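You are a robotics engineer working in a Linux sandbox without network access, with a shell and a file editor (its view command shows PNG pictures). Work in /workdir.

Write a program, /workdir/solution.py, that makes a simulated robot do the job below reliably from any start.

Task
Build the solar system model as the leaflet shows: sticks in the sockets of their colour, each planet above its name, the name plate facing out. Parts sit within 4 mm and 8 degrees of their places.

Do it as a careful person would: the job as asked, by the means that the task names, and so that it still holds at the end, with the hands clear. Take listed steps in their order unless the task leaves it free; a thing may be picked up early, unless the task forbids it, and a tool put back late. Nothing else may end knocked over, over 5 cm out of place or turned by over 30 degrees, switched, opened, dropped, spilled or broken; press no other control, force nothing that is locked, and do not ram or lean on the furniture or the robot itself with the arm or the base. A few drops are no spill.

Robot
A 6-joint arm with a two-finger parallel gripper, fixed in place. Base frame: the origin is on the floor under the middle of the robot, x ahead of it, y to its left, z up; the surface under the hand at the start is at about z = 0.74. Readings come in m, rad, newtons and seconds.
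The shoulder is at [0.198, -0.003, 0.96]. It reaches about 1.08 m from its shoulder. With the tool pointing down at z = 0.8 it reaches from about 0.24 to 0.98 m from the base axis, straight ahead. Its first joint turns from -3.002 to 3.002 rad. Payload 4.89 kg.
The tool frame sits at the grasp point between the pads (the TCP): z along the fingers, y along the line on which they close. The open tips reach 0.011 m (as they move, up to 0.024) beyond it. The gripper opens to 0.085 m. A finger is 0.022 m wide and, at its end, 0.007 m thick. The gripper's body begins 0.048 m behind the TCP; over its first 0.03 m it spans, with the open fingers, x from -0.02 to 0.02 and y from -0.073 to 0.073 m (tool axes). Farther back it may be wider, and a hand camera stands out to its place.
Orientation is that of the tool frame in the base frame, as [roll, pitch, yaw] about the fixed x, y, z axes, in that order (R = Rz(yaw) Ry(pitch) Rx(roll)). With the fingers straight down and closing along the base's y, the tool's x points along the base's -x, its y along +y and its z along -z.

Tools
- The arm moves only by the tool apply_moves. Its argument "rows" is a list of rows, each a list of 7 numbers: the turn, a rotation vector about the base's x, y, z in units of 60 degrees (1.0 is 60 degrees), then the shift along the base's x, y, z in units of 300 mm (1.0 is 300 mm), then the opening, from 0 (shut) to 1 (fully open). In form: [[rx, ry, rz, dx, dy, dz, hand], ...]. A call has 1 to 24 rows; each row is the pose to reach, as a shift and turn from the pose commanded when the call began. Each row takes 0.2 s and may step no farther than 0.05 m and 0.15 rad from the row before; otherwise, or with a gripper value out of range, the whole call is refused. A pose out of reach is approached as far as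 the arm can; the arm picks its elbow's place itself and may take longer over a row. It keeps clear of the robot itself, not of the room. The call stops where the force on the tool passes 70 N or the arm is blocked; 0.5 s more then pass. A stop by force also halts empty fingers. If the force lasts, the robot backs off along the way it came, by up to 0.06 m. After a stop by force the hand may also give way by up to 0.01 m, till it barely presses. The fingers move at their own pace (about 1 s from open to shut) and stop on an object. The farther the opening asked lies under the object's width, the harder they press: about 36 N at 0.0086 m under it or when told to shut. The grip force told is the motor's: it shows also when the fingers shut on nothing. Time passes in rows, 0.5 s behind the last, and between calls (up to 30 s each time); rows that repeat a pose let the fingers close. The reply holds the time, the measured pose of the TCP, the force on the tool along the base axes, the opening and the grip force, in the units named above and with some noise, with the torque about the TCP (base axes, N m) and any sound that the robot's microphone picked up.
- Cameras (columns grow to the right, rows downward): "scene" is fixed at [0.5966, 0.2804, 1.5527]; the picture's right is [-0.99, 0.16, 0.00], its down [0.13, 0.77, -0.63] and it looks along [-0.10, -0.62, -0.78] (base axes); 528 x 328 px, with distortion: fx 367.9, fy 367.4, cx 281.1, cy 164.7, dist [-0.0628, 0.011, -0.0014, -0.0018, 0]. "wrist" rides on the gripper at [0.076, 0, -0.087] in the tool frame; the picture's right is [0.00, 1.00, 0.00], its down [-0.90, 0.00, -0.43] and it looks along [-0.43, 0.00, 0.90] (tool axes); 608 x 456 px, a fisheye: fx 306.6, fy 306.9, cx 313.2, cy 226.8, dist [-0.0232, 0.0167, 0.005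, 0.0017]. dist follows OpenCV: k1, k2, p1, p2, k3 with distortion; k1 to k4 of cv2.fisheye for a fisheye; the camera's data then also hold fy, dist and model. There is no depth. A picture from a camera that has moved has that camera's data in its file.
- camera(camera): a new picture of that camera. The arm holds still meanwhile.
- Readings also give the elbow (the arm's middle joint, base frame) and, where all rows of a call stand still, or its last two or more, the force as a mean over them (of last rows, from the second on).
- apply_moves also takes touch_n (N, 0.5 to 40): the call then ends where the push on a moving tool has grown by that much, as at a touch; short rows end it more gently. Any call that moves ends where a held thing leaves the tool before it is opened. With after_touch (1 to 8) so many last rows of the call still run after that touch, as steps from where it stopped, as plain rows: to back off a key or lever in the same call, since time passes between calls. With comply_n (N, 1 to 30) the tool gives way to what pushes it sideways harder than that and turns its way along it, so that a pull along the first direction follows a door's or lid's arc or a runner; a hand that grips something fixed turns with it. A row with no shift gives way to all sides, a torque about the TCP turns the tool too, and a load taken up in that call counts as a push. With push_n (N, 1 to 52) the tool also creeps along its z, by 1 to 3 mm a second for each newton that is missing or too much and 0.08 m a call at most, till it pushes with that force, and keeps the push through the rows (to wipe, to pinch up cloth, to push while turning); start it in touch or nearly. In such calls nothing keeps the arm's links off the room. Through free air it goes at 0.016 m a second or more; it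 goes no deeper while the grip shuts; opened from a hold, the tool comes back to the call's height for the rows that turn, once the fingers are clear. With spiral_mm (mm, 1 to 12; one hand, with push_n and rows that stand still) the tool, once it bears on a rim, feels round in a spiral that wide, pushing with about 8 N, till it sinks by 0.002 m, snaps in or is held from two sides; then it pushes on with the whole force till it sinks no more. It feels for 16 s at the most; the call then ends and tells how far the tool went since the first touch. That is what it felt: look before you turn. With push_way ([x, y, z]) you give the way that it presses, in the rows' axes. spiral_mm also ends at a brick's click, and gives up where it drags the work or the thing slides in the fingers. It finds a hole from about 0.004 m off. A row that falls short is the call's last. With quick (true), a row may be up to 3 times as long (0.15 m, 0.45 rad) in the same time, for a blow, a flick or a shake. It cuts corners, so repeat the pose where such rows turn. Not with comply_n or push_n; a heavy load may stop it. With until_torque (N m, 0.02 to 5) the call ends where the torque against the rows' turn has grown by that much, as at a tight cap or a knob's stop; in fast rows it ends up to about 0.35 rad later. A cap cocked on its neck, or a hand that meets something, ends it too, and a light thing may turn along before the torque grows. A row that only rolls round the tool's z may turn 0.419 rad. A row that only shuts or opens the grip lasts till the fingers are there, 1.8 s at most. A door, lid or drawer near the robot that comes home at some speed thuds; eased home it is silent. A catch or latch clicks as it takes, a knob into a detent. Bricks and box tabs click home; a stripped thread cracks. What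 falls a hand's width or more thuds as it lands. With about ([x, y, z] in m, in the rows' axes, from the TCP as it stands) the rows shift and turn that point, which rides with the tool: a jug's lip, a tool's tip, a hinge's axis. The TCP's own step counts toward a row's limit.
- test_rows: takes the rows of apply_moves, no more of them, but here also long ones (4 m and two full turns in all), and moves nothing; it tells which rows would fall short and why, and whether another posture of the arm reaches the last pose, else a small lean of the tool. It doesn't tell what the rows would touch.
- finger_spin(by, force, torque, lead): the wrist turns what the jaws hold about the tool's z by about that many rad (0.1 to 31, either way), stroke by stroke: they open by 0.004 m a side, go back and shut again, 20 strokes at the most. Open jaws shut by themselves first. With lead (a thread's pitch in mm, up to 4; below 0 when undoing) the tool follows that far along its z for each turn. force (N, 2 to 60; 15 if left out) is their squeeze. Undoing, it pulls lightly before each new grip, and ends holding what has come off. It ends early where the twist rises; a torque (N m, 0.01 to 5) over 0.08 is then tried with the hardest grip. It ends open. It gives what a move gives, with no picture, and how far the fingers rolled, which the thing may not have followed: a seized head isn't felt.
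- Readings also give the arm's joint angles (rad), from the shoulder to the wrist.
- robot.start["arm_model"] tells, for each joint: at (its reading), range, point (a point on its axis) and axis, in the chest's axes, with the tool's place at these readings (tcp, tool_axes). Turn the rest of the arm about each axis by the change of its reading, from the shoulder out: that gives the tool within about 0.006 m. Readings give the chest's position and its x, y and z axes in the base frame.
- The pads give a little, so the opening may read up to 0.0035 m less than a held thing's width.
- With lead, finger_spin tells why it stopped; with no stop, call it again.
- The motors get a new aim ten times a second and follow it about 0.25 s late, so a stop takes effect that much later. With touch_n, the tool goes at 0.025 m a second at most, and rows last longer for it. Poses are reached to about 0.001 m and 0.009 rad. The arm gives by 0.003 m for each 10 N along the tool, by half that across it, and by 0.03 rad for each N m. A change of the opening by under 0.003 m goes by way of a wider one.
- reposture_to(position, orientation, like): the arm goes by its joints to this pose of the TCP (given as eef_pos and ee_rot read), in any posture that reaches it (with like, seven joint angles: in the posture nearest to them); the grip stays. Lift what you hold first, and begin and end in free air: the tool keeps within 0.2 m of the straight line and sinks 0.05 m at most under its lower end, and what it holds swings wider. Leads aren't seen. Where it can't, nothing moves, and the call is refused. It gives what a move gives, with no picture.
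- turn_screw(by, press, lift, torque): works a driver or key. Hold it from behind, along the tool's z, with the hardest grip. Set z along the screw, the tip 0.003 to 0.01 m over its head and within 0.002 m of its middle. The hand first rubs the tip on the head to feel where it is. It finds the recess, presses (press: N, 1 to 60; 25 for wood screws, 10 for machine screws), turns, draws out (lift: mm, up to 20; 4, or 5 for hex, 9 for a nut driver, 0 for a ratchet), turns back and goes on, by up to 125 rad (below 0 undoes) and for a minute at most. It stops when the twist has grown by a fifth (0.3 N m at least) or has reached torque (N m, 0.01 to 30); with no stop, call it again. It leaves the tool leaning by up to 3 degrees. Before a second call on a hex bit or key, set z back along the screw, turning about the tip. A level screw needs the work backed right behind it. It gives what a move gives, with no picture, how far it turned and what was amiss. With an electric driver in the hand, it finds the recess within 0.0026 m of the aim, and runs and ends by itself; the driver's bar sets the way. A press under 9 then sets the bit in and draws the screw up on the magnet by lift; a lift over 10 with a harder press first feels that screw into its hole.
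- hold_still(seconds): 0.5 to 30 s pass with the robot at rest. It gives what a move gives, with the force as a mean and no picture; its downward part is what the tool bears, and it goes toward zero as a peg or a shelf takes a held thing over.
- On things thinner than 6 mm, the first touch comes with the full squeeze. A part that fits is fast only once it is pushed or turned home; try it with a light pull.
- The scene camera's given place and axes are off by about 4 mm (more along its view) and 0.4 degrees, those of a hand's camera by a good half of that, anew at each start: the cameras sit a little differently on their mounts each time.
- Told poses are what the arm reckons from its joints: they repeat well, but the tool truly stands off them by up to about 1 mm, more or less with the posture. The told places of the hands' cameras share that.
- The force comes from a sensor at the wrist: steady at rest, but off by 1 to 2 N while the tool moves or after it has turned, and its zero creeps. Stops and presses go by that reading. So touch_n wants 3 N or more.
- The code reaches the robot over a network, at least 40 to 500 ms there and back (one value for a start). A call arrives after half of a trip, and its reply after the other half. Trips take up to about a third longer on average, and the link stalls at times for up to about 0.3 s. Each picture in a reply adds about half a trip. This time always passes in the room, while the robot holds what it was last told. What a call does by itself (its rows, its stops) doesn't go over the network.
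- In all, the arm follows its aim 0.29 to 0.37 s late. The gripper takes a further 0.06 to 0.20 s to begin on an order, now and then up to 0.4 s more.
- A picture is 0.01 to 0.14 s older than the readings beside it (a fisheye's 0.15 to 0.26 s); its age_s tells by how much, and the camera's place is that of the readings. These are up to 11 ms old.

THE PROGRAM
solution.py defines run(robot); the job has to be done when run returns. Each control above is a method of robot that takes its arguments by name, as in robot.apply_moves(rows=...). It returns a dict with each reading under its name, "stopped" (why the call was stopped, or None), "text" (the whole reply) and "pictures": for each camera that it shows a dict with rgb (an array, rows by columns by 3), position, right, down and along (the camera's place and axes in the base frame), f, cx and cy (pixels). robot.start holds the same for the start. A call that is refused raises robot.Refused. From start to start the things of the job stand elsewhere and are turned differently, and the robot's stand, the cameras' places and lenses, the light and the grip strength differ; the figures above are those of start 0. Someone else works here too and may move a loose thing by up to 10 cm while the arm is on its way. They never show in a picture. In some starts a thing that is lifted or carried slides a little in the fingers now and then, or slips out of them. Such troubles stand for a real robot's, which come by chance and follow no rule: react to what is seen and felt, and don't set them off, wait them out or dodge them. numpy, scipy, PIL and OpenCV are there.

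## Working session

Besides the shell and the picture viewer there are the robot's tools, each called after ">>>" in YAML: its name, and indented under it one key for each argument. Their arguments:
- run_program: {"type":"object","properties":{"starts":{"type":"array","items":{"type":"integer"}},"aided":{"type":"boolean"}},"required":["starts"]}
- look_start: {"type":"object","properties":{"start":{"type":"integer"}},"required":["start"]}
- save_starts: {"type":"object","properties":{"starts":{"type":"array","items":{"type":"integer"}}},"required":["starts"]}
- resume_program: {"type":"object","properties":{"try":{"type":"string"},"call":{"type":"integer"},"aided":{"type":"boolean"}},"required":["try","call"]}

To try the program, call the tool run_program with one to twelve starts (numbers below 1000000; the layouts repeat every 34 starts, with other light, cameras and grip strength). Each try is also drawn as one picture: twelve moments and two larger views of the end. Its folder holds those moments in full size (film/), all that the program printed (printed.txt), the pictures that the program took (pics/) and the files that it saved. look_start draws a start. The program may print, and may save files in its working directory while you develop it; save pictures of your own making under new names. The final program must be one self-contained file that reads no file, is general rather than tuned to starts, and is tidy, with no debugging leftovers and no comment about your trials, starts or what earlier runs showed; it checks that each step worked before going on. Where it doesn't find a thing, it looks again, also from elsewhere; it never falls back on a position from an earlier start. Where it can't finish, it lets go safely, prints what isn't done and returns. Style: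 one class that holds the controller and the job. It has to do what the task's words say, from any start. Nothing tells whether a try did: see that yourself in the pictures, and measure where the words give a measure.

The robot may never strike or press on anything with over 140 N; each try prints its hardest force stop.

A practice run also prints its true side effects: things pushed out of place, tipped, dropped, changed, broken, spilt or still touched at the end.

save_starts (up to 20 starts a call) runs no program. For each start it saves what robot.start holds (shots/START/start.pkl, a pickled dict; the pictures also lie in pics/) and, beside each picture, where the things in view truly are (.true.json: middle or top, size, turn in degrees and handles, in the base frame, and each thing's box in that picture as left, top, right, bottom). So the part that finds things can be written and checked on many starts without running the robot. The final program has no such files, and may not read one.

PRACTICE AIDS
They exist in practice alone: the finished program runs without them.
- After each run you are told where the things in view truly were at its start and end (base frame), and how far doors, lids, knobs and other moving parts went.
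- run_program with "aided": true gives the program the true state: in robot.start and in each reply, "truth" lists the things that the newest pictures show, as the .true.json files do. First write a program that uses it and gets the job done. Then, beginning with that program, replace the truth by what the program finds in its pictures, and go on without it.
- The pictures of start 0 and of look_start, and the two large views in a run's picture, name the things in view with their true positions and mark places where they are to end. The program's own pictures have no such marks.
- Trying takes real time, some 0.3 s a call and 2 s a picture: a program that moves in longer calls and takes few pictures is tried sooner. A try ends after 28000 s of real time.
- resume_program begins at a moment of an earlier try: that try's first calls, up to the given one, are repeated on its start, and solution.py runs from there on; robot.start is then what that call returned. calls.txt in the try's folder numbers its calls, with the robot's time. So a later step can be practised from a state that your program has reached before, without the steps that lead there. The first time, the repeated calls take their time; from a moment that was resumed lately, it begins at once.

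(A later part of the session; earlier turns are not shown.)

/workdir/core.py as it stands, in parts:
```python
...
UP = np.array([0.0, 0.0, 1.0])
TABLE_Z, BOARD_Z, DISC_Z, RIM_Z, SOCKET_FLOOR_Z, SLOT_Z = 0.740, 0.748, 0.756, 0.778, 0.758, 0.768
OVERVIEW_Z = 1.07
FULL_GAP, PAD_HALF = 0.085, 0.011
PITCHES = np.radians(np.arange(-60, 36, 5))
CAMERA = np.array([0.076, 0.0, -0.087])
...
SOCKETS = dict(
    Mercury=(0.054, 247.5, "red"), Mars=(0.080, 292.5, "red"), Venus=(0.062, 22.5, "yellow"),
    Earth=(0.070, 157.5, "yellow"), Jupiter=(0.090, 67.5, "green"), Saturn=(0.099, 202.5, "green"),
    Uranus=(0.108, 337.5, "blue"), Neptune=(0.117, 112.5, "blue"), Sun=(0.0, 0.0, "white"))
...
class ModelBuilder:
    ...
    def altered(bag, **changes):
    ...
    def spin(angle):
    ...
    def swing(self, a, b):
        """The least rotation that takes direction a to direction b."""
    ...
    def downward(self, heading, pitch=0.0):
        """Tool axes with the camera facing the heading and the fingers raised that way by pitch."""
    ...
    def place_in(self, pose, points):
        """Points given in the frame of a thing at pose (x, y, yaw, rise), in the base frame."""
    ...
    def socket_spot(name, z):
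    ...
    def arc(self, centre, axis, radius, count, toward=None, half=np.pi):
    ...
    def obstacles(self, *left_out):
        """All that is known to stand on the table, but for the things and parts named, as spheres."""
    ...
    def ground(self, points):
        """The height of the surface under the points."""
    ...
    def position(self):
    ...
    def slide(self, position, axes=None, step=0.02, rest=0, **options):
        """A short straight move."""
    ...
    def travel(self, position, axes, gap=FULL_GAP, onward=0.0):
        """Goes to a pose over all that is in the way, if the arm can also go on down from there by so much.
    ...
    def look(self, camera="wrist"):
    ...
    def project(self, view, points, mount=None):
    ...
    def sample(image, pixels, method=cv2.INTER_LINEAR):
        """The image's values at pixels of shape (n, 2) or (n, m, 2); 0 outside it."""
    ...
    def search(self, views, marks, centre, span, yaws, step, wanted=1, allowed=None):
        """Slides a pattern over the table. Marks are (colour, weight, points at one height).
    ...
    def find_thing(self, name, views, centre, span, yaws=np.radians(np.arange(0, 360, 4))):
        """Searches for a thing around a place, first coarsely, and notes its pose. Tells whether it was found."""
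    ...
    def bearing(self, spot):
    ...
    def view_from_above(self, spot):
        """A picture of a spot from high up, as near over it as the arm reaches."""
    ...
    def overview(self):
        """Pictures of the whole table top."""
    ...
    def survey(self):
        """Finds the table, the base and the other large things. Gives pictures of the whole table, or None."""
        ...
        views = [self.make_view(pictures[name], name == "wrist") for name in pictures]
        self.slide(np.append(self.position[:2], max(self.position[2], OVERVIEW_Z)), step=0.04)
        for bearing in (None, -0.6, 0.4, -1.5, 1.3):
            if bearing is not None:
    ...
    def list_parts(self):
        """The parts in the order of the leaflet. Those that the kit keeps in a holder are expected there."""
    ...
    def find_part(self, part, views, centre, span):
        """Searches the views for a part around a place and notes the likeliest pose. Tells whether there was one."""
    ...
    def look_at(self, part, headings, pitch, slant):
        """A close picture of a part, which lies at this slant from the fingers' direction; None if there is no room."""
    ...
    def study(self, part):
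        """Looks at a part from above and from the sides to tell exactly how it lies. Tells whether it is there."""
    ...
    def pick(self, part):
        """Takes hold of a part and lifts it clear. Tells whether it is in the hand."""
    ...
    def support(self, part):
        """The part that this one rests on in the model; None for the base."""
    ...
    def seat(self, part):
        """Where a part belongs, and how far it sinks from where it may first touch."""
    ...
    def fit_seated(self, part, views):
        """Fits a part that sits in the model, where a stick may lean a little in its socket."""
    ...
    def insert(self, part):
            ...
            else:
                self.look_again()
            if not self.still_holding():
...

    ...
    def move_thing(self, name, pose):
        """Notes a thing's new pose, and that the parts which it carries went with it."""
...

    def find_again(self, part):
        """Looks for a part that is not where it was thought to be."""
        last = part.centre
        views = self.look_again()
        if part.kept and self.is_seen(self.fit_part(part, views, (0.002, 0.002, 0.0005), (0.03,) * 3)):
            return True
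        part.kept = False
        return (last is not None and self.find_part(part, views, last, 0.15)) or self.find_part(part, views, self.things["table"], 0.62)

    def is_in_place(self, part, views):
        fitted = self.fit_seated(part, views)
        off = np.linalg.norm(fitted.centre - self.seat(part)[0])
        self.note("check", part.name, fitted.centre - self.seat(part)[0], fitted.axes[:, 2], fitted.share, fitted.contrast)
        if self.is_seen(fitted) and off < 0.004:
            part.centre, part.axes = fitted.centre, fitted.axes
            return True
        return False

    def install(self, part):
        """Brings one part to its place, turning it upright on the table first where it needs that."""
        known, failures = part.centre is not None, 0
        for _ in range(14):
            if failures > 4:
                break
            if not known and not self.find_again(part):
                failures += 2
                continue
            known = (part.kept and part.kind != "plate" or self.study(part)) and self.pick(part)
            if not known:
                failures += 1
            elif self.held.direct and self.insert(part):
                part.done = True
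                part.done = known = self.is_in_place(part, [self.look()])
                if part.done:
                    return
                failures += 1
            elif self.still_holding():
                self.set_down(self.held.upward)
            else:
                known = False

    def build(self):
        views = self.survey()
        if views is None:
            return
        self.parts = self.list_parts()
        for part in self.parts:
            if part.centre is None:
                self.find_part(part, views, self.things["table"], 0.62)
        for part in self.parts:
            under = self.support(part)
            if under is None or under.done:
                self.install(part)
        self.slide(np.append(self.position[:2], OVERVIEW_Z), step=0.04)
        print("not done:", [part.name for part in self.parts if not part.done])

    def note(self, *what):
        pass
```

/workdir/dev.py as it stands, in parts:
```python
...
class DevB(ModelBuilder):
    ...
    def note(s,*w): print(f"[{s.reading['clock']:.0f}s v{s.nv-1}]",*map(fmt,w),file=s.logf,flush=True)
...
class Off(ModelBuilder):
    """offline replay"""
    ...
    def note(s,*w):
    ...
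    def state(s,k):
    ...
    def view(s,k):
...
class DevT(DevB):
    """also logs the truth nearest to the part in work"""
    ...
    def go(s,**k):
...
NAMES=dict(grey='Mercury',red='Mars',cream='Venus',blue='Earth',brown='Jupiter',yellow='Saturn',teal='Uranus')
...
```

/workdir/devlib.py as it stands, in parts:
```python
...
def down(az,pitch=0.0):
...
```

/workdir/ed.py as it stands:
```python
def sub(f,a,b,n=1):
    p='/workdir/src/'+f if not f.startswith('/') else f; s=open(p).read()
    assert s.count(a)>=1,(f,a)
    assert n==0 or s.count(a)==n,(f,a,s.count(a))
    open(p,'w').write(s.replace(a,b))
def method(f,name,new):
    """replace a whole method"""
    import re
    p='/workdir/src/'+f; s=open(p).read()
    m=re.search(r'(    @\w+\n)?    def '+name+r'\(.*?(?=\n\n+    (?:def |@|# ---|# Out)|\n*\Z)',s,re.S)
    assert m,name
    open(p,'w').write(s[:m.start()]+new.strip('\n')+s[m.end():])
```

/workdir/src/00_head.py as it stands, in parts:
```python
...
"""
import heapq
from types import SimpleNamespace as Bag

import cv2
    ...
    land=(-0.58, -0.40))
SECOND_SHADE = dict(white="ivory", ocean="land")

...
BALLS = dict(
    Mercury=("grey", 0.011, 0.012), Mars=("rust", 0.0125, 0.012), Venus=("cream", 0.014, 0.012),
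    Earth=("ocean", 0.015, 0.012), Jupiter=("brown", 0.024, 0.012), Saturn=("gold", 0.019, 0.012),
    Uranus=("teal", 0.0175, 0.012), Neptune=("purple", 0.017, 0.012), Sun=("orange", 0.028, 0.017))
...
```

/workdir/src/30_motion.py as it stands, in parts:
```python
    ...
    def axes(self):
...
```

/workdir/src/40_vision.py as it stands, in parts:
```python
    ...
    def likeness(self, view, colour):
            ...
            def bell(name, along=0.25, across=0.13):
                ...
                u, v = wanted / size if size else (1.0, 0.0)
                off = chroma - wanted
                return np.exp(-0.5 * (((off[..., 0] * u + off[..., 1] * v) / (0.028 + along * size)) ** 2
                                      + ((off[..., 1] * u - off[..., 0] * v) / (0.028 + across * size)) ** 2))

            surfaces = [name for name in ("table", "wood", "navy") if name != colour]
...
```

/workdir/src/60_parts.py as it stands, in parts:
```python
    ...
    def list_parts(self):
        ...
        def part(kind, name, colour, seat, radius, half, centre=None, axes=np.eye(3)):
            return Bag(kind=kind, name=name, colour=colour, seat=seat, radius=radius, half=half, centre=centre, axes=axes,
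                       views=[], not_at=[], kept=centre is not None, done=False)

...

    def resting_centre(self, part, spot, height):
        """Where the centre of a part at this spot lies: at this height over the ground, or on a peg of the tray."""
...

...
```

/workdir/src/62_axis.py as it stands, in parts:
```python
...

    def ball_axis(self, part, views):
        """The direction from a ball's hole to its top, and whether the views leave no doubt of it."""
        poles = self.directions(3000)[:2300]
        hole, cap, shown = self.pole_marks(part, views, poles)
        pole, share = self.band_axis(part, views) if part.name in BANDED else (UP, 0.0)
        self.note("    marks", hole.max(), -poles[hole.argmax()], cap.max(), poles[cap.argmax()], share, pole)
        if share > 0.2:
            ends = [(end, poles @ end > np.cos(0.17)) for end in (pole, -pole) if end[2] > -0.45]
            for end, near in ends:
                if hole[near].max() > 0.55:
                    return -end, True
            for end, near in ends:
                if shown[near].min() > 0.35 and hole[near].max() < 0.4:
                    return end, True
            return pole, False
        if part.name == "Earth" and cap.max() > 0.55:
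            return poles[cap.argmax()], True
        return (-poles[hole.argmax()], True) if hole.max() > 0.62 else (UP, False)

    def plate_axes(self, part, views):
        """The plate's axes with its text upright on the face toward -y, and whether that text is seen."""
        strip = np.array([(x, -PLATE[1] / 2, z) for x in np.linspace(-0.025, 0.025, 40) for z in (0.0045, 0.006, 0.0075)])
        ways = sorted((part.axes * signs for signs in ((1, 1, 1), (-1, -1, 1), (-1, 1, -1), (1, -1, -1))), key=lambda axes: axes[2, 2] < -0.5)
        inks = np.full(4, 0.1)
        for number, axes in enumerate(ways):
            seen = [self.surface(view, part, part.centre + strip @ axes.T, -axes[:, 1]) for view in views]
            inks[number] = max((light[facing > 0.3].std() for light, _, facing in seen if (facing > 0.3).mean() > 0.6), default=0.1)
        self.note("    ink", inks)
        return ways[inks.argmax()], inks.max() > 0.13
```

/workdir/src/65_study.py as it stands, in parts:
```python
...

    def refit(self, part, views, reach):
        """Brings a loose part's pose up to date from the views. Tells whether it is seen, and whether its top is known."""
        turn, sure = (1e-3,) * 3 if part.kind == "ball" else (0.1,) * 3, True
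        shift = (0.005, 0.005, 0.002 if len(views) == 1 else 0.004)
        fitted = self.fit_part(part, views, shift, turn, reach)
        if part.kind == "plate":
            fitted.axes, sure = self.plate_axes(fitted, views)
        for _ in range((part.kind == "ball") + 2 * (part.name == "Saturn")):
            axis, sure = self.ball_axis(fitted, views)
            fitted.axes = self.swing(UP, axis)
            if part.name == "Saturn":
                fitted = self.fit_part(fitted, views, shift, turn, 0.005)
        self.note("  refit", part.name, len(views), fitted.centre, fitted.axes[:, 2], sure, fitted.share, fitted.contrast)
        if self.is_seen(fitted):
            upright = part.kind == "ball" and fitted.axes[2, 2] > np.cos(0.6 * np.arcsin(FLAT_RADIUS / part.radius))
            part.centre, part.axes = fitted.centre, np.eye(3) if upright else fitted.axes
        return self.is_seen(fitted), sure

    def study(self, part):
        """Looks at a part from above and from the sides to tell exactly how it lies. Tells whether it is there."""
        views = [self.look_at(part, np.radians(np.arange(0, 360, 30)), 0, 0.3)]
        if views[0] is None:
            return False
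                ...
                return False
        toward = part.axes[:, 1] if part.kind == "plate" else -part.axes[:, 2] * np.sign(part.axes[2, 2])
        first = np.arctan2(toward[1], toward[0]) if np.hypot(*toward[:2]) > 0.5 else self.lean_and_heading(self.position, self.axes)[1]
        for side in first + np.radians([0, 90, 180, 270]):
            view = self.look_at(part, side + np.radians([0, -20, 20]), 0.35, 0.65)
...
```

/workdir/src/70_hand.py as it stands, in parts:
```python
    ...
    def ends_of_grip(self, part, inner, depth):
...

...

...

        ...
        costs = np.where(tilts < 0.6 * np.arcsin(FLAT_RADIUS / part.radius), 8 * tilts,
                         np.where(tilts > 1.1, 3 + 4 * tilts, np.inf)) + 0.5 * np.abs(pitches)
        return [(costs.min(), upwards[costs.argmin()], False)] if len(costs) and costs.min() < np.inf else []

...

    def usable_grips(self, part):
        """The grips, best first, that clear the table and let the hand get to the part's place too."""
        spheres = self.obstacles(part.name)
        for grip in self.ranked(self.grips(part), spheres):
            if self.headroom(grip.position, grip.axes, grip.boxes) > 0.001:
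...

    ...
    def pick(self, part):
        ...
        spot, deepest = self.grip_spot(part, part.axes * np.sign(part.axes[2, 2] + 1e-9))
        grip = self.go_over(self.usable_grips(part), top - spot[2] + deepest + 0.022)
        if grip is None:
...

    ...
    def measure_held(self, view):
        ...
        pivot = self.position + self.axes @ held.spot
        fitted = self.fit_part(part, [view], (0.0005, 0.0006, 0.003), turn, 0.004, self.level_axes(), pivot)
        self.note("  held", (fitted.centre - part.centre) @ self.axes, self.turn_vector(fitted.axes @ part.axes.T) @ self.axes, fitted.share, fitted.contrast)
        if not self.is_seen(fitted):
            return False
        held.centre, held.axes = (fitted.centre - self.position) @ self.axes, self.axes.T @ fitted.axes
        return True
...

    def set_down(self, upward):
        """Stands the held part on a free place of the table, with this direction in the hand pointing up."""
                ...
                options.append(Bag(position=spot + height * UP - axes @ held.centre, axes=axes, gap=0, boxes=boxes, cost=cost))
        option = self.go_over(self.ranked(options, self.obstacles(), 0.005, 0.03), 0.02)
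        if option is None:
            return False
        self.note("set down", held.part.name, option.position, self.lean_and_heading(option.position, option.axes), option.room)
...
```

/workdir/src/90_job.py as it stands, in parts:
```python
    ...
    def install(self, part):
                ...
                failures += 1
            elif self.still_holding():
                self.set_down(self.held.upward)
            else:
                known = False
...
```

View /workdir/v/a.png

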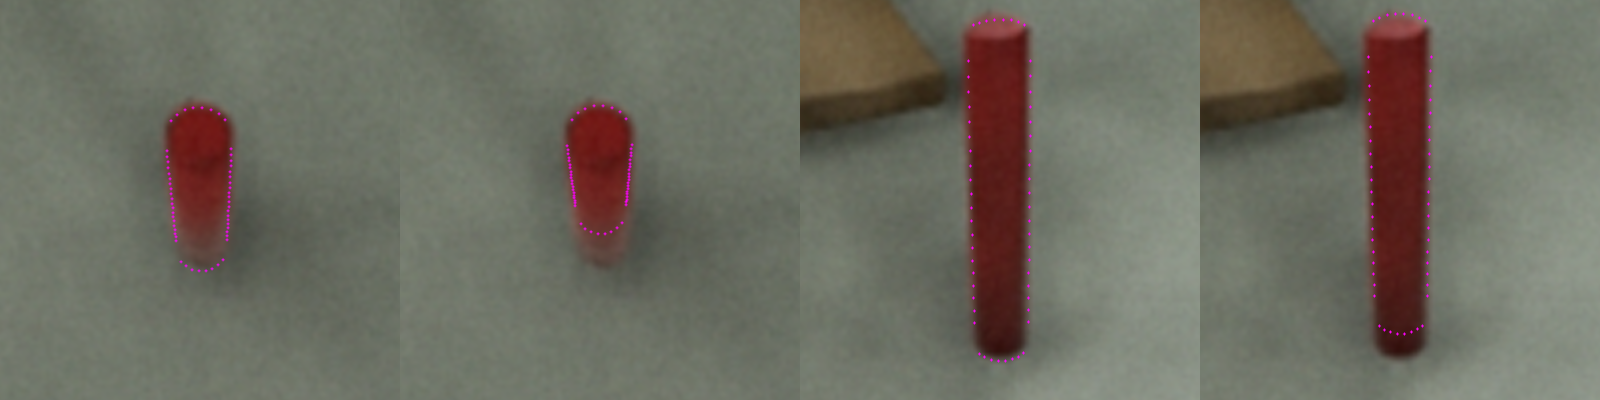

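```bash
cd /workdir; cat > t13.py <<'E'
from dev import *
import glob
np.set_printoptions(precision=2)
for f in sorted(glob.glob('runs/01[124]_*/log.txt')):
    run=f.split('/')[1]; o=Off(run); L=open(f).read()
    m=re.search(r'v(\d+)\] calibrate \[(.*?)\] (\S+) \[(.*?)\]',L); k=int(m.group(1)); o.state(k); vals=np.array(m.group(2).split(),float)
    o.things['base'],o.mount=vals[:4],vals[4:]; o.tint=np.array(m.group(4).split(),'f4')
    V=[o.view(j) for j in range(k-3,k+1)]; s=f'{run:12} {o.tint}'
    for c in ('red','yellow','green','blue','white'):
        P=np.vstack([o.arc(o.place_in(o.things['base'],o.socket_spot(n,RIM_Z)),UP,0.007+.0025*(c=='white'),16)[:,:3] for n in SOCKETS if SOCKETS[n][2]==c])
        X=np.vstack([o.sample(v.chroma,o.project(v,P))[o.sample(v.free,o.project(v,P))>.9] for v in V])-o.tint
        s+=f' {c} {np.median(X,0)}'
    P=o.arc(o.place_in(o.things['base'],[0,0,DISC_Z]),UP,0.128,100)[:,:3]
    X=np.vstack([o.sample(v.chroma,o.project(v,P))[o.sample(v.free,o.project(v,P))>.9] for v in V])-o.tint
    print(s,'navy',np.median(X,0),'L %.1f'%np.median(V[0].light))
E
python3 t13.py
```

```text
011_start0   [-0.06 -0.08] red [1.19 0.04] yellow [ 0.19 -1.08] green [-0.56 -0.48] blue [-0.32  0.68] white [0.05 0.04] navy [-0.03  0.43] L 4.2
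012_start10  [-0.06 -0.13] red [1.27 0.04] yellow [ 0.19 -1.08] green [-0.55 -0.46] blue [-0.37  0.72] white [0.05 0.04] navy [-0.04  0.44] L 4.3
012_start11  [-0.05 -0.1 ] red [1.24 0.04] yellow [ 0.2  -1.11] green [-0.58 -0.48] blue [-0.38  0.72] white [0.05 0.05] navy [-0.04  0.46] L 4.1
012_start19  [-0.02 -0.14] red [1.25 0.05] yellow [ 0.2  -1.07] green [-0.58 -0.5 ] blue [-0.34  0.69] white [0.05 0.05] navy [-0.03  0.43] L 4.2
012_start24  [ 0.03 -0.19] red [1.29 0.04] yellow [ 0.18 -1.09] green [-0.52 -0.46] blue [-0.26  0.66] white [0.04 0.05] navy [-0.02  0.42] L 4.2
012_start26  [-0.02 -0.17] red [1.06 0.06] yellow [ 0.2  -1.09] green [-0.63 -0.53] blue [-0.37  0.73] white [0.05 0.05] navy [-0.02  0.44] L 4.2
012_start28  [-0.03 -0.11] red [1.27 0.02] yellow [ 0.18 -1.05] green [-0.56 -0.5 ] blue [-0.32  0.67] white [0.05 0.03] navy [-0.03  0.42] L 4.4
012_start4   [-0.07 -0.09] red [1.26 0.04] yellow [ 0.2  -1.07] green [-0.58 -0.5 ] blue [-0.33  0.68] white [0.05 0.05] navy [-0.04  0.44] L 4.2
012_start6   [-0.02 -0.11] red [1.19 0.06] yellow [ 0.19 -1.06] green [-0.57 -0.48] blue [-0.34  0.69] white [0.05 0.05] navy [-0.04  0.44] L 4.0
012_start8   [-0.08 -0.07] red [1.22 0.04] yellow [ 0.19 -1.1 ] green [-0.54 -0.46] blue [-0.36  0.69] white [0.05 0.03] navy [-0.04  0.43] L 4.3
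012_start9   [-0.05 -0.11] red [1.21 0.03] yellow [ 0.19 -0.98] green [-0.58 -0.5 ] blue [-0.31  0.67] white [0.05 0.04] navy [-0.03  0.42] L 4.4
014_start24  [ 0.03 -0.19] red [1.29 0.04] yellow [ 0.18 -1.12] green [-0.52 -0.45] blue [-0.28  0.69] white [0.04 0.05] navy [-0.02  0.42] L 4.1
014_start4   [-0.07 -0.09] red [1.28 0.04] yellow [ 0.2  -1.07] green [-0.58 -0.51] blue [-0.34  0.69] white [0.05 0.04] navy [-0.04  0.45] L 4.2
```

```bash
cd /workdir; cat > e1.py <<'E'
from ed import *
sub('40_vision.py','''                off = chroma - wanted
                return np.exp(-0.5 * (((off[..., 0] * u + off[..., 1] * v) / (0.028 + along * size)) ** 2
                                      + ((off[..., 1] * u - off[..., 0] * v) / (0.028 + across * size)) ** 2))
''','''                paler, aside = size - chroma[..., 0] * u - chroma[..., 1] * v, chroma[..., 1] * u - chroma[..., 0] * v
                if size > VIVID:
                    paler = np.maximum(paler, -0.35 * paler)
                return np.exp(-0.5 * ((paler / (0.028 + along * size)) ** 2 + (aside / (0.028 + across * size)) ** 2))
''')
sub('00_head.py','SECOND_SHADE =','VIVID = 0.9\nSECOND_SHADE =')
method('60_parts.py','resting_centre','''
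    def peg_at(self, spot):
        """The top of the tray's peg at this spot, or None."""
        pegs = self.place_in(self.things["tray"], [(x, y, PEG_Z) for x, y in PEGS])
        return next((peg for peg in pegs if np.linalg.norm(peg[:2] - spot[:2]) < 0.009), None)

    def resting_centre(self, part, spot, height):
        """Where the centre of a part at this spot lies: at this height over the ground, or on a peg of the tray."""
        peg = self.peg_at(spot) if part.kind == "ball" else None
        if peg is None:
            return np.append(spot[:2], self.ground(spot[:3]) + height)
        return peg + (part.half - BALLS[part.name][2]) * UP
''')
sub('60_parts.py','done=False)','doubted=False, done=False)')
method('62_axis.py','ball_axis','''
    def ball_axis(self, part, views):
        """The direction from a ball's hole to its top, and whether the views leave no doubt of it."""
        if self.peg_at(part.centre) is not None:
            return UP, True
        poles = self.directions(3000)[:2300]
        hole, cap, shown = self.pole_marks(part, views, poles)
        pole, share = self.band_axis(part, views) if part.name in BANDED else (UP, 0.0)
        self.note("    marks", hole.max(), -poles[hole.argmax()], cap.max(), poles[cap.argmax()], share, pole)
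        if share > 0.2:
            ends = [(end, poles @ end > np.cos(0.17)) for end in (pole, -pole) if end[2] > -0.45]
            for end, near in ends:
                if hole[near].max() > 0.55:
                    return -end, True
            for end, near in ends:
                if shown[near].min() > 0.35 and hole[near].max() < 0.4:
                    return end, True
            return pole, False
        if part.name == "Earth" and cap.max() > 0.55:
            return poles[cap.argmax()], True
        if hole.max() > 0.62:
            return -poles[hole.argmax()], True
        if len(views) == 1:
            return part.axes[:, 2], False
        over_flat = part.centre[2] - self.ground(part.centre) - part.half
        if over_flat < max(0.55 * (part.radius - part.half), 0.0012) and not part.doubted:
            return UP, False
        hidden = shown + 0.05 * poles @ part.axes[:, 2] + 9 * (np.abs(poles[:, 2] + 0.4) > 0.03)
        return -poles[hidden.argmin()], False
''')
method('65_study.py','refit','''
    def refit(self, part, views, reach):
        """Brings a loose part's pose up to date from the views. Tells whether it is seen, and whether more views are needless."""
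        shift, sure = (0.005, 0.005, 0.002 if len(views) == 1 else 0.004), len(views) > 2
        turn = (1e-3,) * 3 if part.kind == "ball" else (0.1,) * 3 if sure else (0.02, 0.02, 0.1)
        fitted = self.fit_part(part, views, shift, turn, reach)
        if part.kind == "plate":
            fitted.axes, sure = self.plate_axes(fitted, views)
        for _ in range((part.kind == "ball") + 2 * (part.name == "Saturn")):
            axis, sure = self.ball_axis(fitted, views)
            fitted.axes = self.settled(part, axis)
            if part.name == "Saturn":
                fitted = self.fit_part(fitted, views, shift, turn, 0.005)
        self.note("  refit", part.name, len(views), fitted.centre, fitted.axes[:, 2], sure, fitted.share, fitted.contrast)
        if self.is_seen(fitted):
            part.centre, part.axes = fitted.centre, fitted.axes
        return self.is_seen(fitted), sure

    def settled(self, part, axis):
        """The axes of a ball that is left with its top this way: it drops on to its flat foot if that is nearly down."""
        return self.swing(UP, UP if axis[2] > np.cos(0.6 * np.arcsin(FLAT_RADIUS / part.radius)) else axis)
''')
sub('65_study.py','np.radians(np.arange(0, 360, 30)), 0, 0.3)]','np.radians(np.arange(0, 360, 30)), 0, 0.3 if part.kind == "ball" else 0.55)]')
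sub('65_study.py','''        toward = part.axes[:, 1] if part.kind == "plate" else -part.axes[:, 2] * np.sign(part.axes[2, 2])
        first = np.arctan2(toward[1], toward[0]) if np.hypot(*toward[:2]) > 0.5 else self.lean_and_heading(self.position, self.axes)[1]
''','''        toward = part.axes[:, 1 if part.kind == "plate" else 2] * (-1 if part.name in BANDED and part.axes[2, 2] > 0 else 1)
        first = np.arctan2(toward[1], toward[0]) if np.hypot(*toward[:2]) > 0.5 else self.lean_and_heading(self.position, self.axes)[1]
''')
sub('70_hand.py','np.where(tilts > 1.1, 3','np.where(tilts > 1.3, 3')
sub('70_hand.py','''        fitted = self.fit_part(part, [view], (0.0005, 0.0006, 0.003), turn, 0.004, self.level_axes(), pivot)
''','''        for reach in (0.004, 0.012):
            fitted = self.fit_part(part, [view], (0.0005, 0.0006, reach), turn, reach, self.level_axes(), pivot)
            if fitted.share > 0.5:
                break
''')
sub('70_hand.py','''        if not self.is_seen(fitted):
            return False
        held.centre''','''        if fitted.share <= 0.5:
            return False
        held.centre''')
sub('70_hand.py','''        option = self.go_over(self.ranked(options, self.obstacles(), 0.005, 0.03), 0.02)
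        if option is None:
''','''        options = list(islice(self.ranked(options, self.obstacles(), 0.005, 0.03), 60))
        option = self.go_over(filter(self.leaves_handy, options), 0.02) or self.held and self.go_over(options, 0.02)
        if option is None:
''')
sub('70_hand.py','''    def set_down(self, upward):''','''    def leaves_handy(self, option):
        """Whether the held part, if let go at this pose, can be taken again nearly as well as with nothing around it."""
        part = self.altered(self.held.part, centre=option.position + option.axes @ self.held.centre, axes=option.axes @ self.held.axes)
        if part.kind == "ball":
            part.axes = self.settled(part, part.axes[:, 2])
        grips = self.grips(part)
        least = min((grip.cost for grip in grips), default=0)
        return any(self.usable_grips(part, [grip for grip in grips if grip.cost < least + 0.6]))

    def set_down(self, upward):''')
sub('70_hand.py','def usable_grips(self, part):','def usable_grips(self, part, grips):')
sub('70_hand.py','self.ranked(self.grips(part), spheres)','self.ranked(grips, spheres)')
sub('70_hand.py','self.go_over(self.usable_grips(part), top','self.go_over(self.usable_grips(part, self.grips(part)), top')
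sub('00_head.py','import heapq\n','import heapq\nfrom itertools import islice\n')
sub('90_job.py','''            elif self.still_holding():
                self.set_down''','''            elif self.still_holding():
                part.doubted = self.held.direct and not part.doubted
                self.set_down''')
E
python3 e1.py; ./mk.sh; cat > solution.py <<'E'
import sys; sys.path.insert(0,'/workdir')
from dev import *
def run(robot):
    only=[NAMES[x['name'].split()[0]] for x in robot.start['truth'] if x['name'].endswith('planet') and x['name'].split()[0] in NAMES and x.get('tilt',0)>3]
    print(only)
    DevT(robot).go(only=only, cap=900, partcap=300, stop=False)
E
cat > lg.sh <<'E'
#!/bin/bash
# short log view
grep -v "\] find \|candidate\|marks\|unreachable\|at grip\|  base \|  over \|hover" runs/$1/log.txt | cut -c1-${2:-165}
E
chmod +x lg.sh
```

```text
(no output)
```

>>> run_program:
  starts: [4,15]
  aided: true

```text
start 4: the program ran to its end; ended at 297 s after 199 calls; force stops 0; side effects: none; picture: runs/017_start4/film.png
truly, at the start (base frame, m): starry model base middle [0.527, -0.236, 0.759], turned -137.0 degrees; red stick middle [0.699, -0.062, 0.773], turned -129.0 degrees; grey planet middle [0.35, -0.489, 0.758], turned -66.0 degrees; yellow stick middle [0.773, -0.059, 0.783], turned -129.0 degrees; cream planet middle [0.443, -0.595, 0.753], turned 128.0 degrees; yellow stick middle [0.762, 0.015, 0.783], turned -129.0 degrees; blue planet middle [0.312, -0.543, 0.762], turned -155.0 degrees; red stick middle [0.71, -0.136, 0.773], turned -129.0 degrees; red planet middle [0.42, -0.336, 0.751], turned -34.0 degrees; green stick middle [0.805, -0.02, 0.793], turned -129.0 degrees; brown planet middle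 [0.25, -0.49, 0.771], turned -128.0 degrees; planet ring middle [0.242, -0.376, 0.758], turned -135.0 degrees; green stick middle [0.667, -0.101, 0.793], turned -129.0 degrees; yellow planet middle [0.477, -0.421, 0.759], turned 127.0 degrees; blue stick middle [0.731, -0.024, 0.803], turned -129.0 degrees; teal planet middle [0.194, -0.453, 0.765], turned 99.0 degrees
truly, at the end (base frame, m): starry model base middle [0.527, -0.236, 0.759], turned -137.0 degrees; grey planet middle [0.35, -0.489, 0.758], turned -66.0 degrees; yellow stick middle [0.773, -0.059, 0.783], turned -129.0 degrees; cream planet middle [0.443, -0.595, 0.753], turned 128.0 degrees; yellow stick middle [0.762, 0.015, 0.783], turned -129.0 degrees; blue planet middle [0.312, -0.543, 0.762], turned -155.0 degrees; red stick middle [0.71, -0.136, 0.773], turned -129.0 degrees; red planet middle [0.455, -0.203, 0.807], turned 13.0 degrees; green stick middle [0.805, -0.02, 0.793], turned -129.0 degrees; brown planet middle [0.25, -0.49, 0.771], turned -128.0 degrees; planet ring middle [0.242, -0.376, 0.758], turned -135.0 degrees; green stick middle [0.569, -0.146, 0.803], turned -130.0 degrees; yellow planet middle [0.57, -0.147, 0.854], turned 121.0 degrees; blue stick middle [0.731, -0.024, 0.803], turned -129.0 degrees; teal planet middle [0.194, -0.453, 0.765], turned 99.0 degrees; blue stick middle [0.741, -0.097, 0.803], turned -129.0 degrees
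['Mars', 'Saturn']
not done: ['red stick of Mercury', 'yellow stick of Earth', 'yellow stick of Venus', 'green stick of Jupiter', 'blue stick of Neptune', 'blue stick of Uranus', 'Mercury', 'Earth', 'Venus', 'Jupiter', 'Neptune', 'Uranus', 'ring', 'white stick of Sun', 'Sun', 'name plate']

start 15: the program ran to its end; ended at 383 s after 238 calls; force stops 0; side effects: none; picture: runs/017_start15/film.png
truly, at the start (base frame, m): starry model base middle [0.594, -0.307, 0.759], turned -133.0 degrees; red stick middle [0.72, -0.082, 0.773], turned -140.0 degrees; grey planet middle [0.5, -0.42, 0.75], turned -85.0 degrees; yellow stick middle [0.794, -0.092, 0.783], turned -140.0 degrees; cream planet middle [0.301, -0.346, 0.761], turned -66.0 degrees; yellow stick middle [0.797, -0.018, 0.783], turned -140.0 degrees; blue planet middle [0.449, -0.557, 0.762], turned -90.0 degrees; red stick middle [0.717, -0.156, 0.773], turned -140.0 degrees; red planet middle [0.325, -0.702, 0.751], turned 158.0 degrees; green stick middle [0.832, -0.06, 0.793], turned -140.0 degrees; brown planet middle [0.389, -0.43, 0.771], turned 25.0 degrees; planet ring middle [0.272, -0.419, 0.758], turned -133.0 degrees; green stick middle [0.682, -0.114, 0.793], turned -140.0 degrees; yellow planet middle [0.397, -0.659, 0.767], turned -156.0 degrees; blue stick middle [0.759, -0.05, 0.803], turned -140.0 degrees; teal planet middle [0.237, -0.484, 0.765], turned -15.0 degrees
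truly, at the end (base frame, m): starry model base middle [0.594, -0.307, 0.759], turned -133.0 degrees; red stick middle [0.72, -0.082, 0.773], turned -140.0 degrees; grey planet middle [0.572, -0.258, 0.806], turned -22.0 degrees; yellow stick middle [0.794, -0.092, 0.783], turned -140.0 degrees; cream planet middle [0.301, -0.346, 0.761], turned -66.0 degrees; yellow stick middle [0.797, -0.018, 0.783], turned -140.0 degrees; blue planet middle [0.449, -0.557, 0.762], turned -90.0 degrees; red planet middle [0.325, -0.702, 0.751], turned 158.0 degrees; green stick middle [0.832, -0.06, 0.793], turned -140.0 degrees; brown planet middle [0.389, -0.43, 0.771], turned 25.0 degrees; planet ring middle [0.272, -0.419, 0.758], turned -133.0 degrees; green stick middle [0.629, -0.214, 0.803], turned -140.0 degrees; yellow planet middle [0.629, -0.214, 0.854], turned -155.0 degrees; blue stick middle [0.759, -0.05, 0.803], turned -140.0 degrees; teal planet middle [0.237, -0.484, 0.765], turned -15.0 degrees; blue stick middle [0.755, -0.124, 0.803], turned -140.0 degrees
['Mercury', 'Saturn']
not done: ['red stick of Mars', 'yellow stick of Earth', 'yellow stick of Venus', 'green stick of Jupiter', 'blue stick of Neptune', 'blue stick of Uranus', 'Mars', 'Earth', 'Venus', 'Jupiter', 'Neptune', 'Uranus', 'ring', 'white stick of Sun', 'Sun', 'name plate']
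```

```bash
cd /workdir; for r in 017_start4 017_start15; do ./lg.sh $r 150 | grep "truth .* planet\|set down\|grip [MS]\|=== end\|push\|lost" ; done
```

```text
[79s v16] === end red stick of Mars True real 66
[105s v19] === end green stick of Saturn True real 88
[108s v20]       truth red planet [ 0.42  -0.336  0.751] tilt 152 yaw -34.0 z [0.734, 0.769]
[115s v21] grip Mars [ 0.4246 -0.3322  0.7709] (array([-0.232 ,  0.2608,  0.    ]), np.float64(-2.414462190191765)) room 0.0014 gap 0.0370 direct Fals
[131s v22] set down Mars [0.8012 0.1553 0.7636] (array([0.8162, 0.4712, 0.    ]), np.float64(-1.0471975511965976)) 0.0278
[142s v23]       truth red planet [0.79  0.166 0.752] tilt 79 yaw 38.0 z [0.733, 0.771]
[154s v24] grip Mars [0.7787 0.1767 0.764 ] (array([-0.6565, -0.7003,  0.    ]), np.float64(2.388447133815649)) room 0.0160 gap 0.0370 direct False [-
[166s v25] set down Mars [0.7814 0.1425 0.7695] (array([0.3814, 0.4546, 0.    ]), np.float64(2.443460952792061)) 0.0328
[176s v26]       truth red planet [0.771 0.151 0.751] tilt 0 yaw 14.0 z [0.74, 0.763]
[200s v30] grip Mars [0.7712 0.1508 0.7653] (array([0., 0., 0.]), np.float64(0.7853981633974482)) room 0.0400 gap 0.0370 direct True [ 0.  0. -1.]
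[214s v32]       truth red planet [ 0.456 -0.203  0.854] tilt 1 yaw 13.0 z [0.842, 0.865]
[225s v33]       truth red planet [ 0.455 -0.203  0.807] tilt 0 yaw 13.0 z [0.796, 0.819]
[225s v33] === end Mars True real 180
[228s v34]       truth yellow planet [ 0.477 -0.421  0.759] tilt 43 yaw 127.0 z [0.729, 0.79]
[239s v35] grip Saturn [ 0.4794 -0.419   0.777 ] (array([-0.1198,  0.1269,  0.    ]), np.float64(-2.3848223686332237)) room 0.0105 gap 0.0574 direct F
[250s v36] set down Saturn [ 0.5459 -0.5565  0.778 ] (array([ 0.3702, -0.4412,  0.    ]), np.float64(-2.4434609527920617)) 0.0286
[261s v37]       truth yellow planet [ 0.552 -0.55   0.758] tilt 0 yaw 122.0 z [0.74, 0.777]
[270s v38] grip Saturn [ 0.5526 -0.5504  0.7681] (array([0., 0., 0.]), np.float64(-0.7586314776808012)) room 0.0165 gap 0.0574 direct True [ 0.  0. -1
[285s v40]       truth yellow planet [ 0.57  -0.147  0.908] tilt 0 yaw 121.0 z [0.889, 0.926]
[296s v41]       truth yellow planet [ 0.57  -0.147  0.854] tilt 0 yaw 121.0 z [0.836, 0.873]
[296s v41] === end Saturn True real 227
[85s v16] === end red stick of Mercury True real 68
[113s v19] === end green stick of Saturn True real 92
[117s v20]       truth grey planet [ 0.5  -0.42  0.75] tilt 167 yaw -85.0 z [0.737, 0.762]
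[125s v21] grip Mercury [ 0.4901 -0.4291  0.7669] (array([ 0.4949, -0.4924,  0.    ]), np.float64(-2.3537553419362496)) room 0.0029 gap 0.0340 direct 
[138s v22] set down Mercury [ 0.1793 -0.5762  0.7687] (array([-0.2089,  0.574 ,  0.    ]), np.float64(-2.7925268031909276)) 0.0272
[156s v24]       truth grey planet [ 0.147 -0.583  0.75 ] tilt 135 yaw -116.0 z [0.732, 0.767]
[161s v24] grip Mercury [ 0.1576 -0.5842  0.7674] (array([0.0794, 0.6057, 0.    ]), np.float64(-0.13035724011672678)) room 0.0331 gap 0.0340 direct Fa
[172s v25] set down Mercury [ 0.1367 -0.5802  0.7678] (array([ 0.   , -0.576,  0.   ]), np.float64(0.0)) 0.0400
[183s v26]       truth grey planet [ 0.148 -0.582  0.751] tilt 66 yaw -64.0 z [0.733, 0.768]
[196s v27] grip Mercury [ 0.1585 -0.5792  0.7674] (array([-0.1475,  0.5928,  0.    ]), np.float64(-2.897677827979633)) room 0.0243 gap 0.0340 direct F
[207s v28] set down Mercury [ 0.156  -0.5847  0.7669] (array([ 0.2268, -0.6232,  0.    ]), np.float64(-2.7925268031909276)) 0.0400
[219s v29]       truth grey planet [ 0.169 -0.58   0.75 ] tilt 0 yaw -36.0 z [0.74, 0.76]
[246s v33] grip Mercury [ 0.1691 -0.5798  0.7655] (array([0., 0., 0.]), np.float64(-3.9269908169872414)) room 0.0370 gap 0.0340 direct True [ 0.  0. -
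[261s v35]       truth grey planet [ 0.571 -0.258  0.852] tilt 1 yaw -22.0 z [0.842, 0.862]
[273s v36]       truth grey planet [ 0.572 -0.258  0.806] tilt 0 yaw -22.0 z [0.796, 0.816]
[273s v36] === end Mercury True real 203
[277s v37]       truth yellow planet [ 0.397 -0.659  0.767] tilt 44 yaw -156.0 z [0.738, 0.796]
[289s v38] grip Saturn [ 0.3935 -0.6521  0.7831] (array([-0.319 , -0.1417,  0.    ]), np.float64(-1.152756520008585)) room 0.0101 gap 0.0574 direct Fa
[302s v39] set down Saturn [ 0.1695 -0.6028  0.7805] (array([0.136 , 0.0785, 0.    ]), np.float64(-1.0471975511965979)) 0.0400
[317s v41]       truth yellow planet [ 0.148 -0.569  0.759] tilt 32 yaw -147.0 z [0.731, 0.787]
[321s v41] grip Saturn [ 0.1482 -0.569   0.7681] (array([0., 0., 0.]), np.float64(-0.9853987751035568)) room 0.0332 gap 0.0574 direct False [ 0.5446 -
[332s v42] set down Saturn [ 0.1506 -0.5646  0.7703] (array([0.4988, 0.288 , 0.    ]), np.float64(-1.0471975511965976)) 0.0333
[344s v43]       truth yellow planet [ 0.147 -0.56   0.758] tilt 0 yaw -151.0 z [0.74, 0.777]
[351s v44] grip Saturn [ 0.1474 -0.5602  0.767 ] (array([0., 0., 0.]), np.float64(-0.9796836596913128)) room 0.0275 gap 0.0574 direct True [ 0. -0. -1
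[368s v46]       truth yellow planet [ 0.628 -0.212  0.908] tilt 0 yaw -155.0 z [0.89, 0.927]
[380s v47]       truth yellow planet [ 0.629 -0.214  0.854] tilt 0 yaw -155.0 z [0.836, 0.873]
[380s v47] === end Saturn True real 272
```

```bash
cd /workdir; cat > e1.py <<'E'
from ed import *
method('90_job.py','find_again','''
    def find_again(self, part):
        """Looks for a part that is not where it was thought to be, near there first."""
        views = self.look_again()
        if part.kept and self.is_seen(self.fit_part(part, views, (0.002, 0.002, 0.0005), (0.03,) * 3)):
            return True
        part.kept = False
        if part.centre is not None and self.find_part(part, views, part.centre, 0.15):
            return True
        if self.find_part(part, views, self.things["table"], 0.62):
            return True
        part.not_at = []
        return False
''')
method('90_job.py','is_in_place','''
    def is_in_place(self, part, views):
        """Whether a part is seen to sit in its place, in these views or else in new ones from other sides."""
        heading = self.lean_and_heading(self.position, self.axes)[1]
        for side in (None, 90, -90, 180):
            if side is not None:
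                views = [self.look_at(part, heading + np.radians([side, side - 30, side + 30]), 0.2, 0.65)]
            if views[0] is not None:
                fitted = self.fit_seated(part, views)
                self.note("check", part.name, fitted.centre - self.seat(part)[0], fitted.axes[:, 2], fitted.share, fitted.contrast)
                if self.is_seen(fitted) and np.linalg.norm(fitted.centre - self.seat(part)[0]) < 0.004 and fitted.axes[2, 2] > np.cos(0.12):
                    part.centre, part.axes = fitted.centre, fitted.axes
                    return True
        return False
''')
method('90_job.py','install','''
    def install(self, part):
        """Brings one part to its place, turning it upright on the table first where it needs that."""
        known, failures = part.centre is not None, 0
        for _ in range(16):
            if failures > 5 or self.reading["clock"] > TIME_LIMIT:
                return
            if not known and not self.find_again(part):
                failures += 2
                continue
            known = (part.kept and part.kind != "plate" or self.study(part)) and self.pick(part)
            if not known:
                failures += 1
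            elif self.held.direct and self.insert(part):
                part.done = True
                part.done = known = self.is_in_place(part, [self.look()])
                if part.done:
                    return
                failures += 1
            elif self.still_holding():
                failures += self.held.direct
                part.doubted = self.held.direct and not part.doubted
                self.put_aside()
            else:
                known = False

    def put_aside(self):
        """Frees the hand by standing the held part on the table."""
        for _ in range(3):
            if self.still_holding() and not self.set_down(self.held.upward):
                self.rise()
        if self.still_holding():
            raise Stuck(f"there is no way to put down the {self.held.part.name}")

    def rise(self):
        self.slide(np.append(self.position[:2], max(self.position[2], OVERVIEW_Z)), step=0.03)

    def inspect(self):
        """Looks the model over from four sides and notes the parts that no longer sit in their places."""
        self.follow_thing("base", [self.view_from_above(self.things["base"])])
        centre, views = self.place_in(self.things["base"], [0, 0, 0.95]), []
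        for heading in self.bearing(centre) + np.radians([-135, -45, 45, 135]):
            axes = self.downward(heading, 0.15)
            if self.travel(centre - 0.1 * self.spin(heading)[:, 0], axes):
                views.append(self.look())
        for part in reversed(self.parts):
            hidden = part.kind == "stick" and any(other.done and self.support(other) is part for other in self.parts)
            if part.done and not hidden:
                part.done = self.is_in_place(part, views or [None])

    def assemble(self):
        views = self.survey() or self.survey()
        if views is None:
            raise Stuck("the kit was not found on the table")
        self.parts = self.list_parts()
        for part in self.parts:
            if part.centre is None:
                self.find_part(part, views, self.things["table"], 0.62)
        for _ in range(3):
            for part in self.parts:
                under = self.support(part)
                if not part.done and (under is None or under.done):
                    self.install(part)
            self.inspect()
            if all(part.done for part in self.parts):
                return
''')
method('90_job.py','build','''
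    def build(self):
        """Does the job, leaves the hand empty and high, and tells what is not done."""
        for step in (self.assemble, self.put_aside, self.rise):
            try:
                step()
            except (Stuck, self.robot.Refused) as trouble:
                print(f"Stopped: {trouble}")
        missing = [part.name for part in self.parts if not part.done] if self.parts else ["the whole model"]
        print("Not done: " + ", ".join(missing) if missing else "The model is complete.")
''')
method('90_job.py','look_again','''
    def follow_thing(self, name, views):
        """Finds a thing again near where it was."""
        old = self.things[name]
        if self.find_thing(name, views, old, 0.15, old[2] + np.radians(np.arange(-40, 41, 4))):
            new, self.things[name] = self.things[name], old
            self.move_thing(name, new)

    def look_again(self):
        """Goes over the table again and notes what has been moved. Gives the pictures."""
        views = self.overview()
        for name in ("base", "rack", "tray"):
            self.follow_thing(name, views)
        return views
''')
sub('50_survey.py','        self.slide(np.append(self.position[:2], max(self.position[2], OVERVIEW_Z)), step=0.04)\n','        self.rise()\n')
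sub('00_head.py','OVERVIEW_Z = 1.07\n','OVERVIEW_Z = 1.07\nTIME_LIMIT = 5400\n')
sub('90_job.py','raise Stuck(','raise RuntimeError(',2)
sub('90_job.py','except (Stuck,','except (RuntimeError,')
E
python3 e1.py; ./mk.sh; cat > fin.py <<'E'
"""core.py -> self-contained final program without the notes"""
import re,sys
s=open('/workdir/core.py').read()
s=re.sub(r'\n\n    def note\(self, \*what\):\n        pass\n?','\n',s)
s=re.sub(r'\n *self\.note\(.*','',s)
s=re.sub(r'\n{3,}(    [#@d])',r'\n\n\1',s)
s=re.sub(r'([^\n])\n(    # -----)',r'\1\n\n\2',s)
compile(s,'solution.py','exec'); open(sys.argv[1] if len(sys.argv)>1 else '/workdir/solution.py','w').write(s)
print(len(s.split('\n')),'lines; longest',max(map(len,s.split('\n'))))
E
python3 fin.py /workdir/final_test.py; cat > devsol.py <<'E'
import sys; sys.path.insert(0,'/workdir')
from dev import *
def run(robot):
    DevT(robot).go(cap=2400, partcap=600, stop=False)
E
cp devsol.py solution.py
```

```text
1655 lines; longest 142
```

>>> run_program:
  starts: [1,3]
  aided: true

```text
start 1: the program ran to its end; ended at 2213 s after 1496 calls; force stops 0; side effects: none; picture: runs/018_start1/film.png
truly, at the start (base frame, m): starry model base middle [0.529, -0.365, 0.759], turned -137.0 degrees; red stick middle [0.668, -0.175, 0.773], turned -132.0 degrees; grey planet middle [0.106, -0.604, 0.75], turned -69.0 degrees; yellow stick middle [0.743, -0.175, 0.783], turned -132.0 degrees; cream planet middle [0.124, -0.54, 0.761], turned -168.0 degrees; yellow stick middle [0.736, -0.101, 0.783], turned -132.0 degrees; blue planet middle [0.39, -0.23, 0.754], turned -98.0 degrees; red stick middle [0.675, -0.249, 0.773], turned -132.0 degrees; red planet middle [0.298, -0.301, 0.751], turned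 -26.0 degrees; green stick middle [0.776, -0.138, 0.793], turned -132.0 degrees; brown planet middle [0.385, -0.56, 0.771], turned 123.0 degrees; planet ring middle [0.206, -0.482, 0.758], turned -135.0 degrees; green stick middle [0.635, -0.212, 0.793], turned -132.0 degrees; yellow planet middle [0.208, -0.675, 0.759], turned -113.0 degrees; blue stick middle [0.702, -0.138, 0.803], turned -132.0 degrees; teal planet middle [0.311, -0.634, 0.765], turned -27.0 degrees
truly, at the end (base frame, m): starry model base middle [0.529, -0.366, 0.759], turned -137.0 degrees; red stick middle [0.457, -0.32, 0.762], turned 86.0 degrees; grey planet middle [0.51, -0.315, 0.806], turned -69.0 degrees; cream planet middle [0.504, -0.422, 0.829], turned -164.0 degrees; yellow stick middle [0.595, -0.341, 0.793], turned -132.0 degrees; blue planet middle [0.595, -0.34, 0.83], turned -98.0 degrees; red planet middle [0.298, -0.301, 0.751], turned -26.0 degrees; green stick middle [0.668, -0.299, 0.758], turned 132.0 degrees; brown planet middle [0.385, -0.56, 0.771], turned 123.0 degrees; planet ring middle [0.569, -0.275, 0.853], turned -136.0 degrees; green stick middle [0.57, -0.275, 0.803], turned -137.0 degrees; yellow planet middle [0.57, -0.275, 0.854], turned -110.0 degrees; blue stick middle [0.636, -0.413, 0.813], turned -158.0 degrees; teal planet middle [0.428, -0.404, 0.873], turned -28.0 degrees; blue stick middle [0.429, -0.404, 0.813], turned -159.0 degrees; purple planet middle [0.636, -0.413, 0.872], turned -160.0 degrees
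Not done: red stick of Mars, green stick of Jupiter, Mars, Jupiter

start 3: the program ran to its end; ended at 1244 s after 767 calls; force stops 0; side effects: none; picture: runs/018_start3/film.png
truly, at the start (base frame, m): starry model base middle [0.519, -0.203, 0.759], turned -138.0 degrees; red stick middle [0.654, -0.005, 0.773], turned -133.0 degrees; grey planet middle [0.368, -0.46, 0.758], turned 75.0 degrees; yellow stick middle [0.728, -0.007, 0.783], turned -133.0 degrees; cream planet middle [0.263, -0.199, 0.753], turned 35.0 degrees; yellow stick middle [0.722, 0.067, 0.783], turned -133.0 degrees; blue planet middle [0.295, -0.303, 0.762], turned -35.0 degrees; red stick middle [0.659, -0.079, 0.773], turned -133.0 degrees; red planet middle [0.135, -0.476, 0.751], turned -4.0 degrees; green stick middle [0.762, 0.03, 0.793], turned -133.0 degrees; brown planet middle [0.367, -0.347, 0.771], turned -54.0 degrees; planet ring middle [0.206, -0.341, 0.758], turned -135.0 degrees; green stick middle [0.619, -0.042, 0.793], turned -133.0 degrees; yellow planet middle [0.419, -0.415, 0.766], turned 44.0 degrees; blue stick middle [0.688, 0.031, 0.803], turned -133.0 degrees; teal planet middle [0.13, -0.38, 0.765], turned 151.0 degrees
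truly, at the end (base frame, m): starry model base middle [0.519, -0.203, 0.759], turned -138.0 degrees; grey planet middle [0.501, -0.152, 0.806], turned 76.0 degrees; cream planet middle [0.493, -0.259, 0.829], turned 50.0 degrees; yellow stick middle [0.585, -0.179, 0.793], turned -170.0 degrees; blue planet middle [0.585, -0.178, 0.83], turned -4.0 degrees; red planet middle [0.447, -0.168, 0.807], turned -4.0 degrees; green stick middle [0.549, -0.288, 0.803], turned -133.0 degrees; brown planet middle [0.549, -0.289, 0.859], turned -125.0 degrees; planet ring middle [0.561, -0.113, 0.853], turned -136.0 degrees; green stick middle [0.561, -0.113, 0.803], turned -133.0 degrees; yellow planet middle [0.561, -0.113, 0.854], turned 51.0 degrees; blue stick middle [0.625, -0.253, 0.813], turned -133.0 degrees; teal planet middle [0.418, -0.239, 0.873], turned 151.0 degrees; blue stick middle [0.417, -0.239, 0.813], turned -148.0 degrees; purple planet middle [0.625, -0.253, 0.872], turned 111.0 degrees; white post middle [0.519, -0.203, 0.823], turned -132.0 degrees
The model is complete.
```

```bash
cd /workdir; ./lg.sh 018_start1 170 | awk '/=== install/{n++} n<=1' | head -70; grep "=== end\|lost" runs/018_start1/log.txt | cut -c1-100
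```

```text
[46s v13] calibrate [ 0.5287 -0.3651  3.9037  0.0004 -0.0005  0.0014 -0.0006 -0.0005 -0.007  -0.0003] 0.9252 [-0.068  -0.1097]
[46s v13] === install red stick of Mars
[53s v13] grip red stick of Mars [ 0.6665 -0.1742  0.7976] (array([0., 0., 0.]), np.float64(-3.1415926535897936)) room 0.0067 gap 0.0200 direct True [ 0.  0. -1.]
[53s v14]       truth red stick [ 0.668 -0.175  0.773] tilt 0 yaw -132.0 z [0.748, 0.798]
[58s v14]   shut 0.0079 [0.8, -0.5, 0.2]
[65s v14]    reply ['heard: thud', 'stopped in row 21: the held thing left the tool; the commanded pose is now the measured one']
[65s v14] lost red stick of Mars [ 0.4554 -0.3332  0.8794]
[111s v29] === end red stick of Mars False real 95
[65s v14] lost red stick of Mars [ 0.4554 -0.3332  0.8794]
[111s v29] === end red stick of Mars False real 95
[140s v32] === end red stick of Mercury True real 119
[171s v35] === end yellow stick of Earth True real 144
[205s v38] === end yellow stick of Venus True real 175
[230s v41] === end green stick of Saturn True real 197
[245s v42] lost green stick of Jupiter [ 0.6378 -0.3372  0.9686]
[468s v89] === end green stick of Jupiter False real 386
[496s v92] === end blue stick of Neptune True real 409
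[571s v100] === end blue stick of Uranus True real 469
[677s v119] === end Mercury True real 555
[707s v124] === end Earth True real 580
[742s v129] === end Venus True real 613
[975s v172] === end Saturn False real 801
[1007s v177] === end Neptune True real 829
[1040s v182] === end Uranus True real 864
[1068s v185] === end white stick of Sun True real 904
[1134s v193] === end Sun True real 1002
[1166s v198] === end name plate True real 1049
[1359s v242] === end red stick of Mars False real 1225
[1606s v286] === end green stick of Jupiter False real 1424
[1654s v291] === end Saturn True real 1478
[1684s v294] === end ring True real 1528
[1919s v342] === end red stick of Mars False real 1771
[2184s v385] === end green stick of Jupiter False real 2013
```

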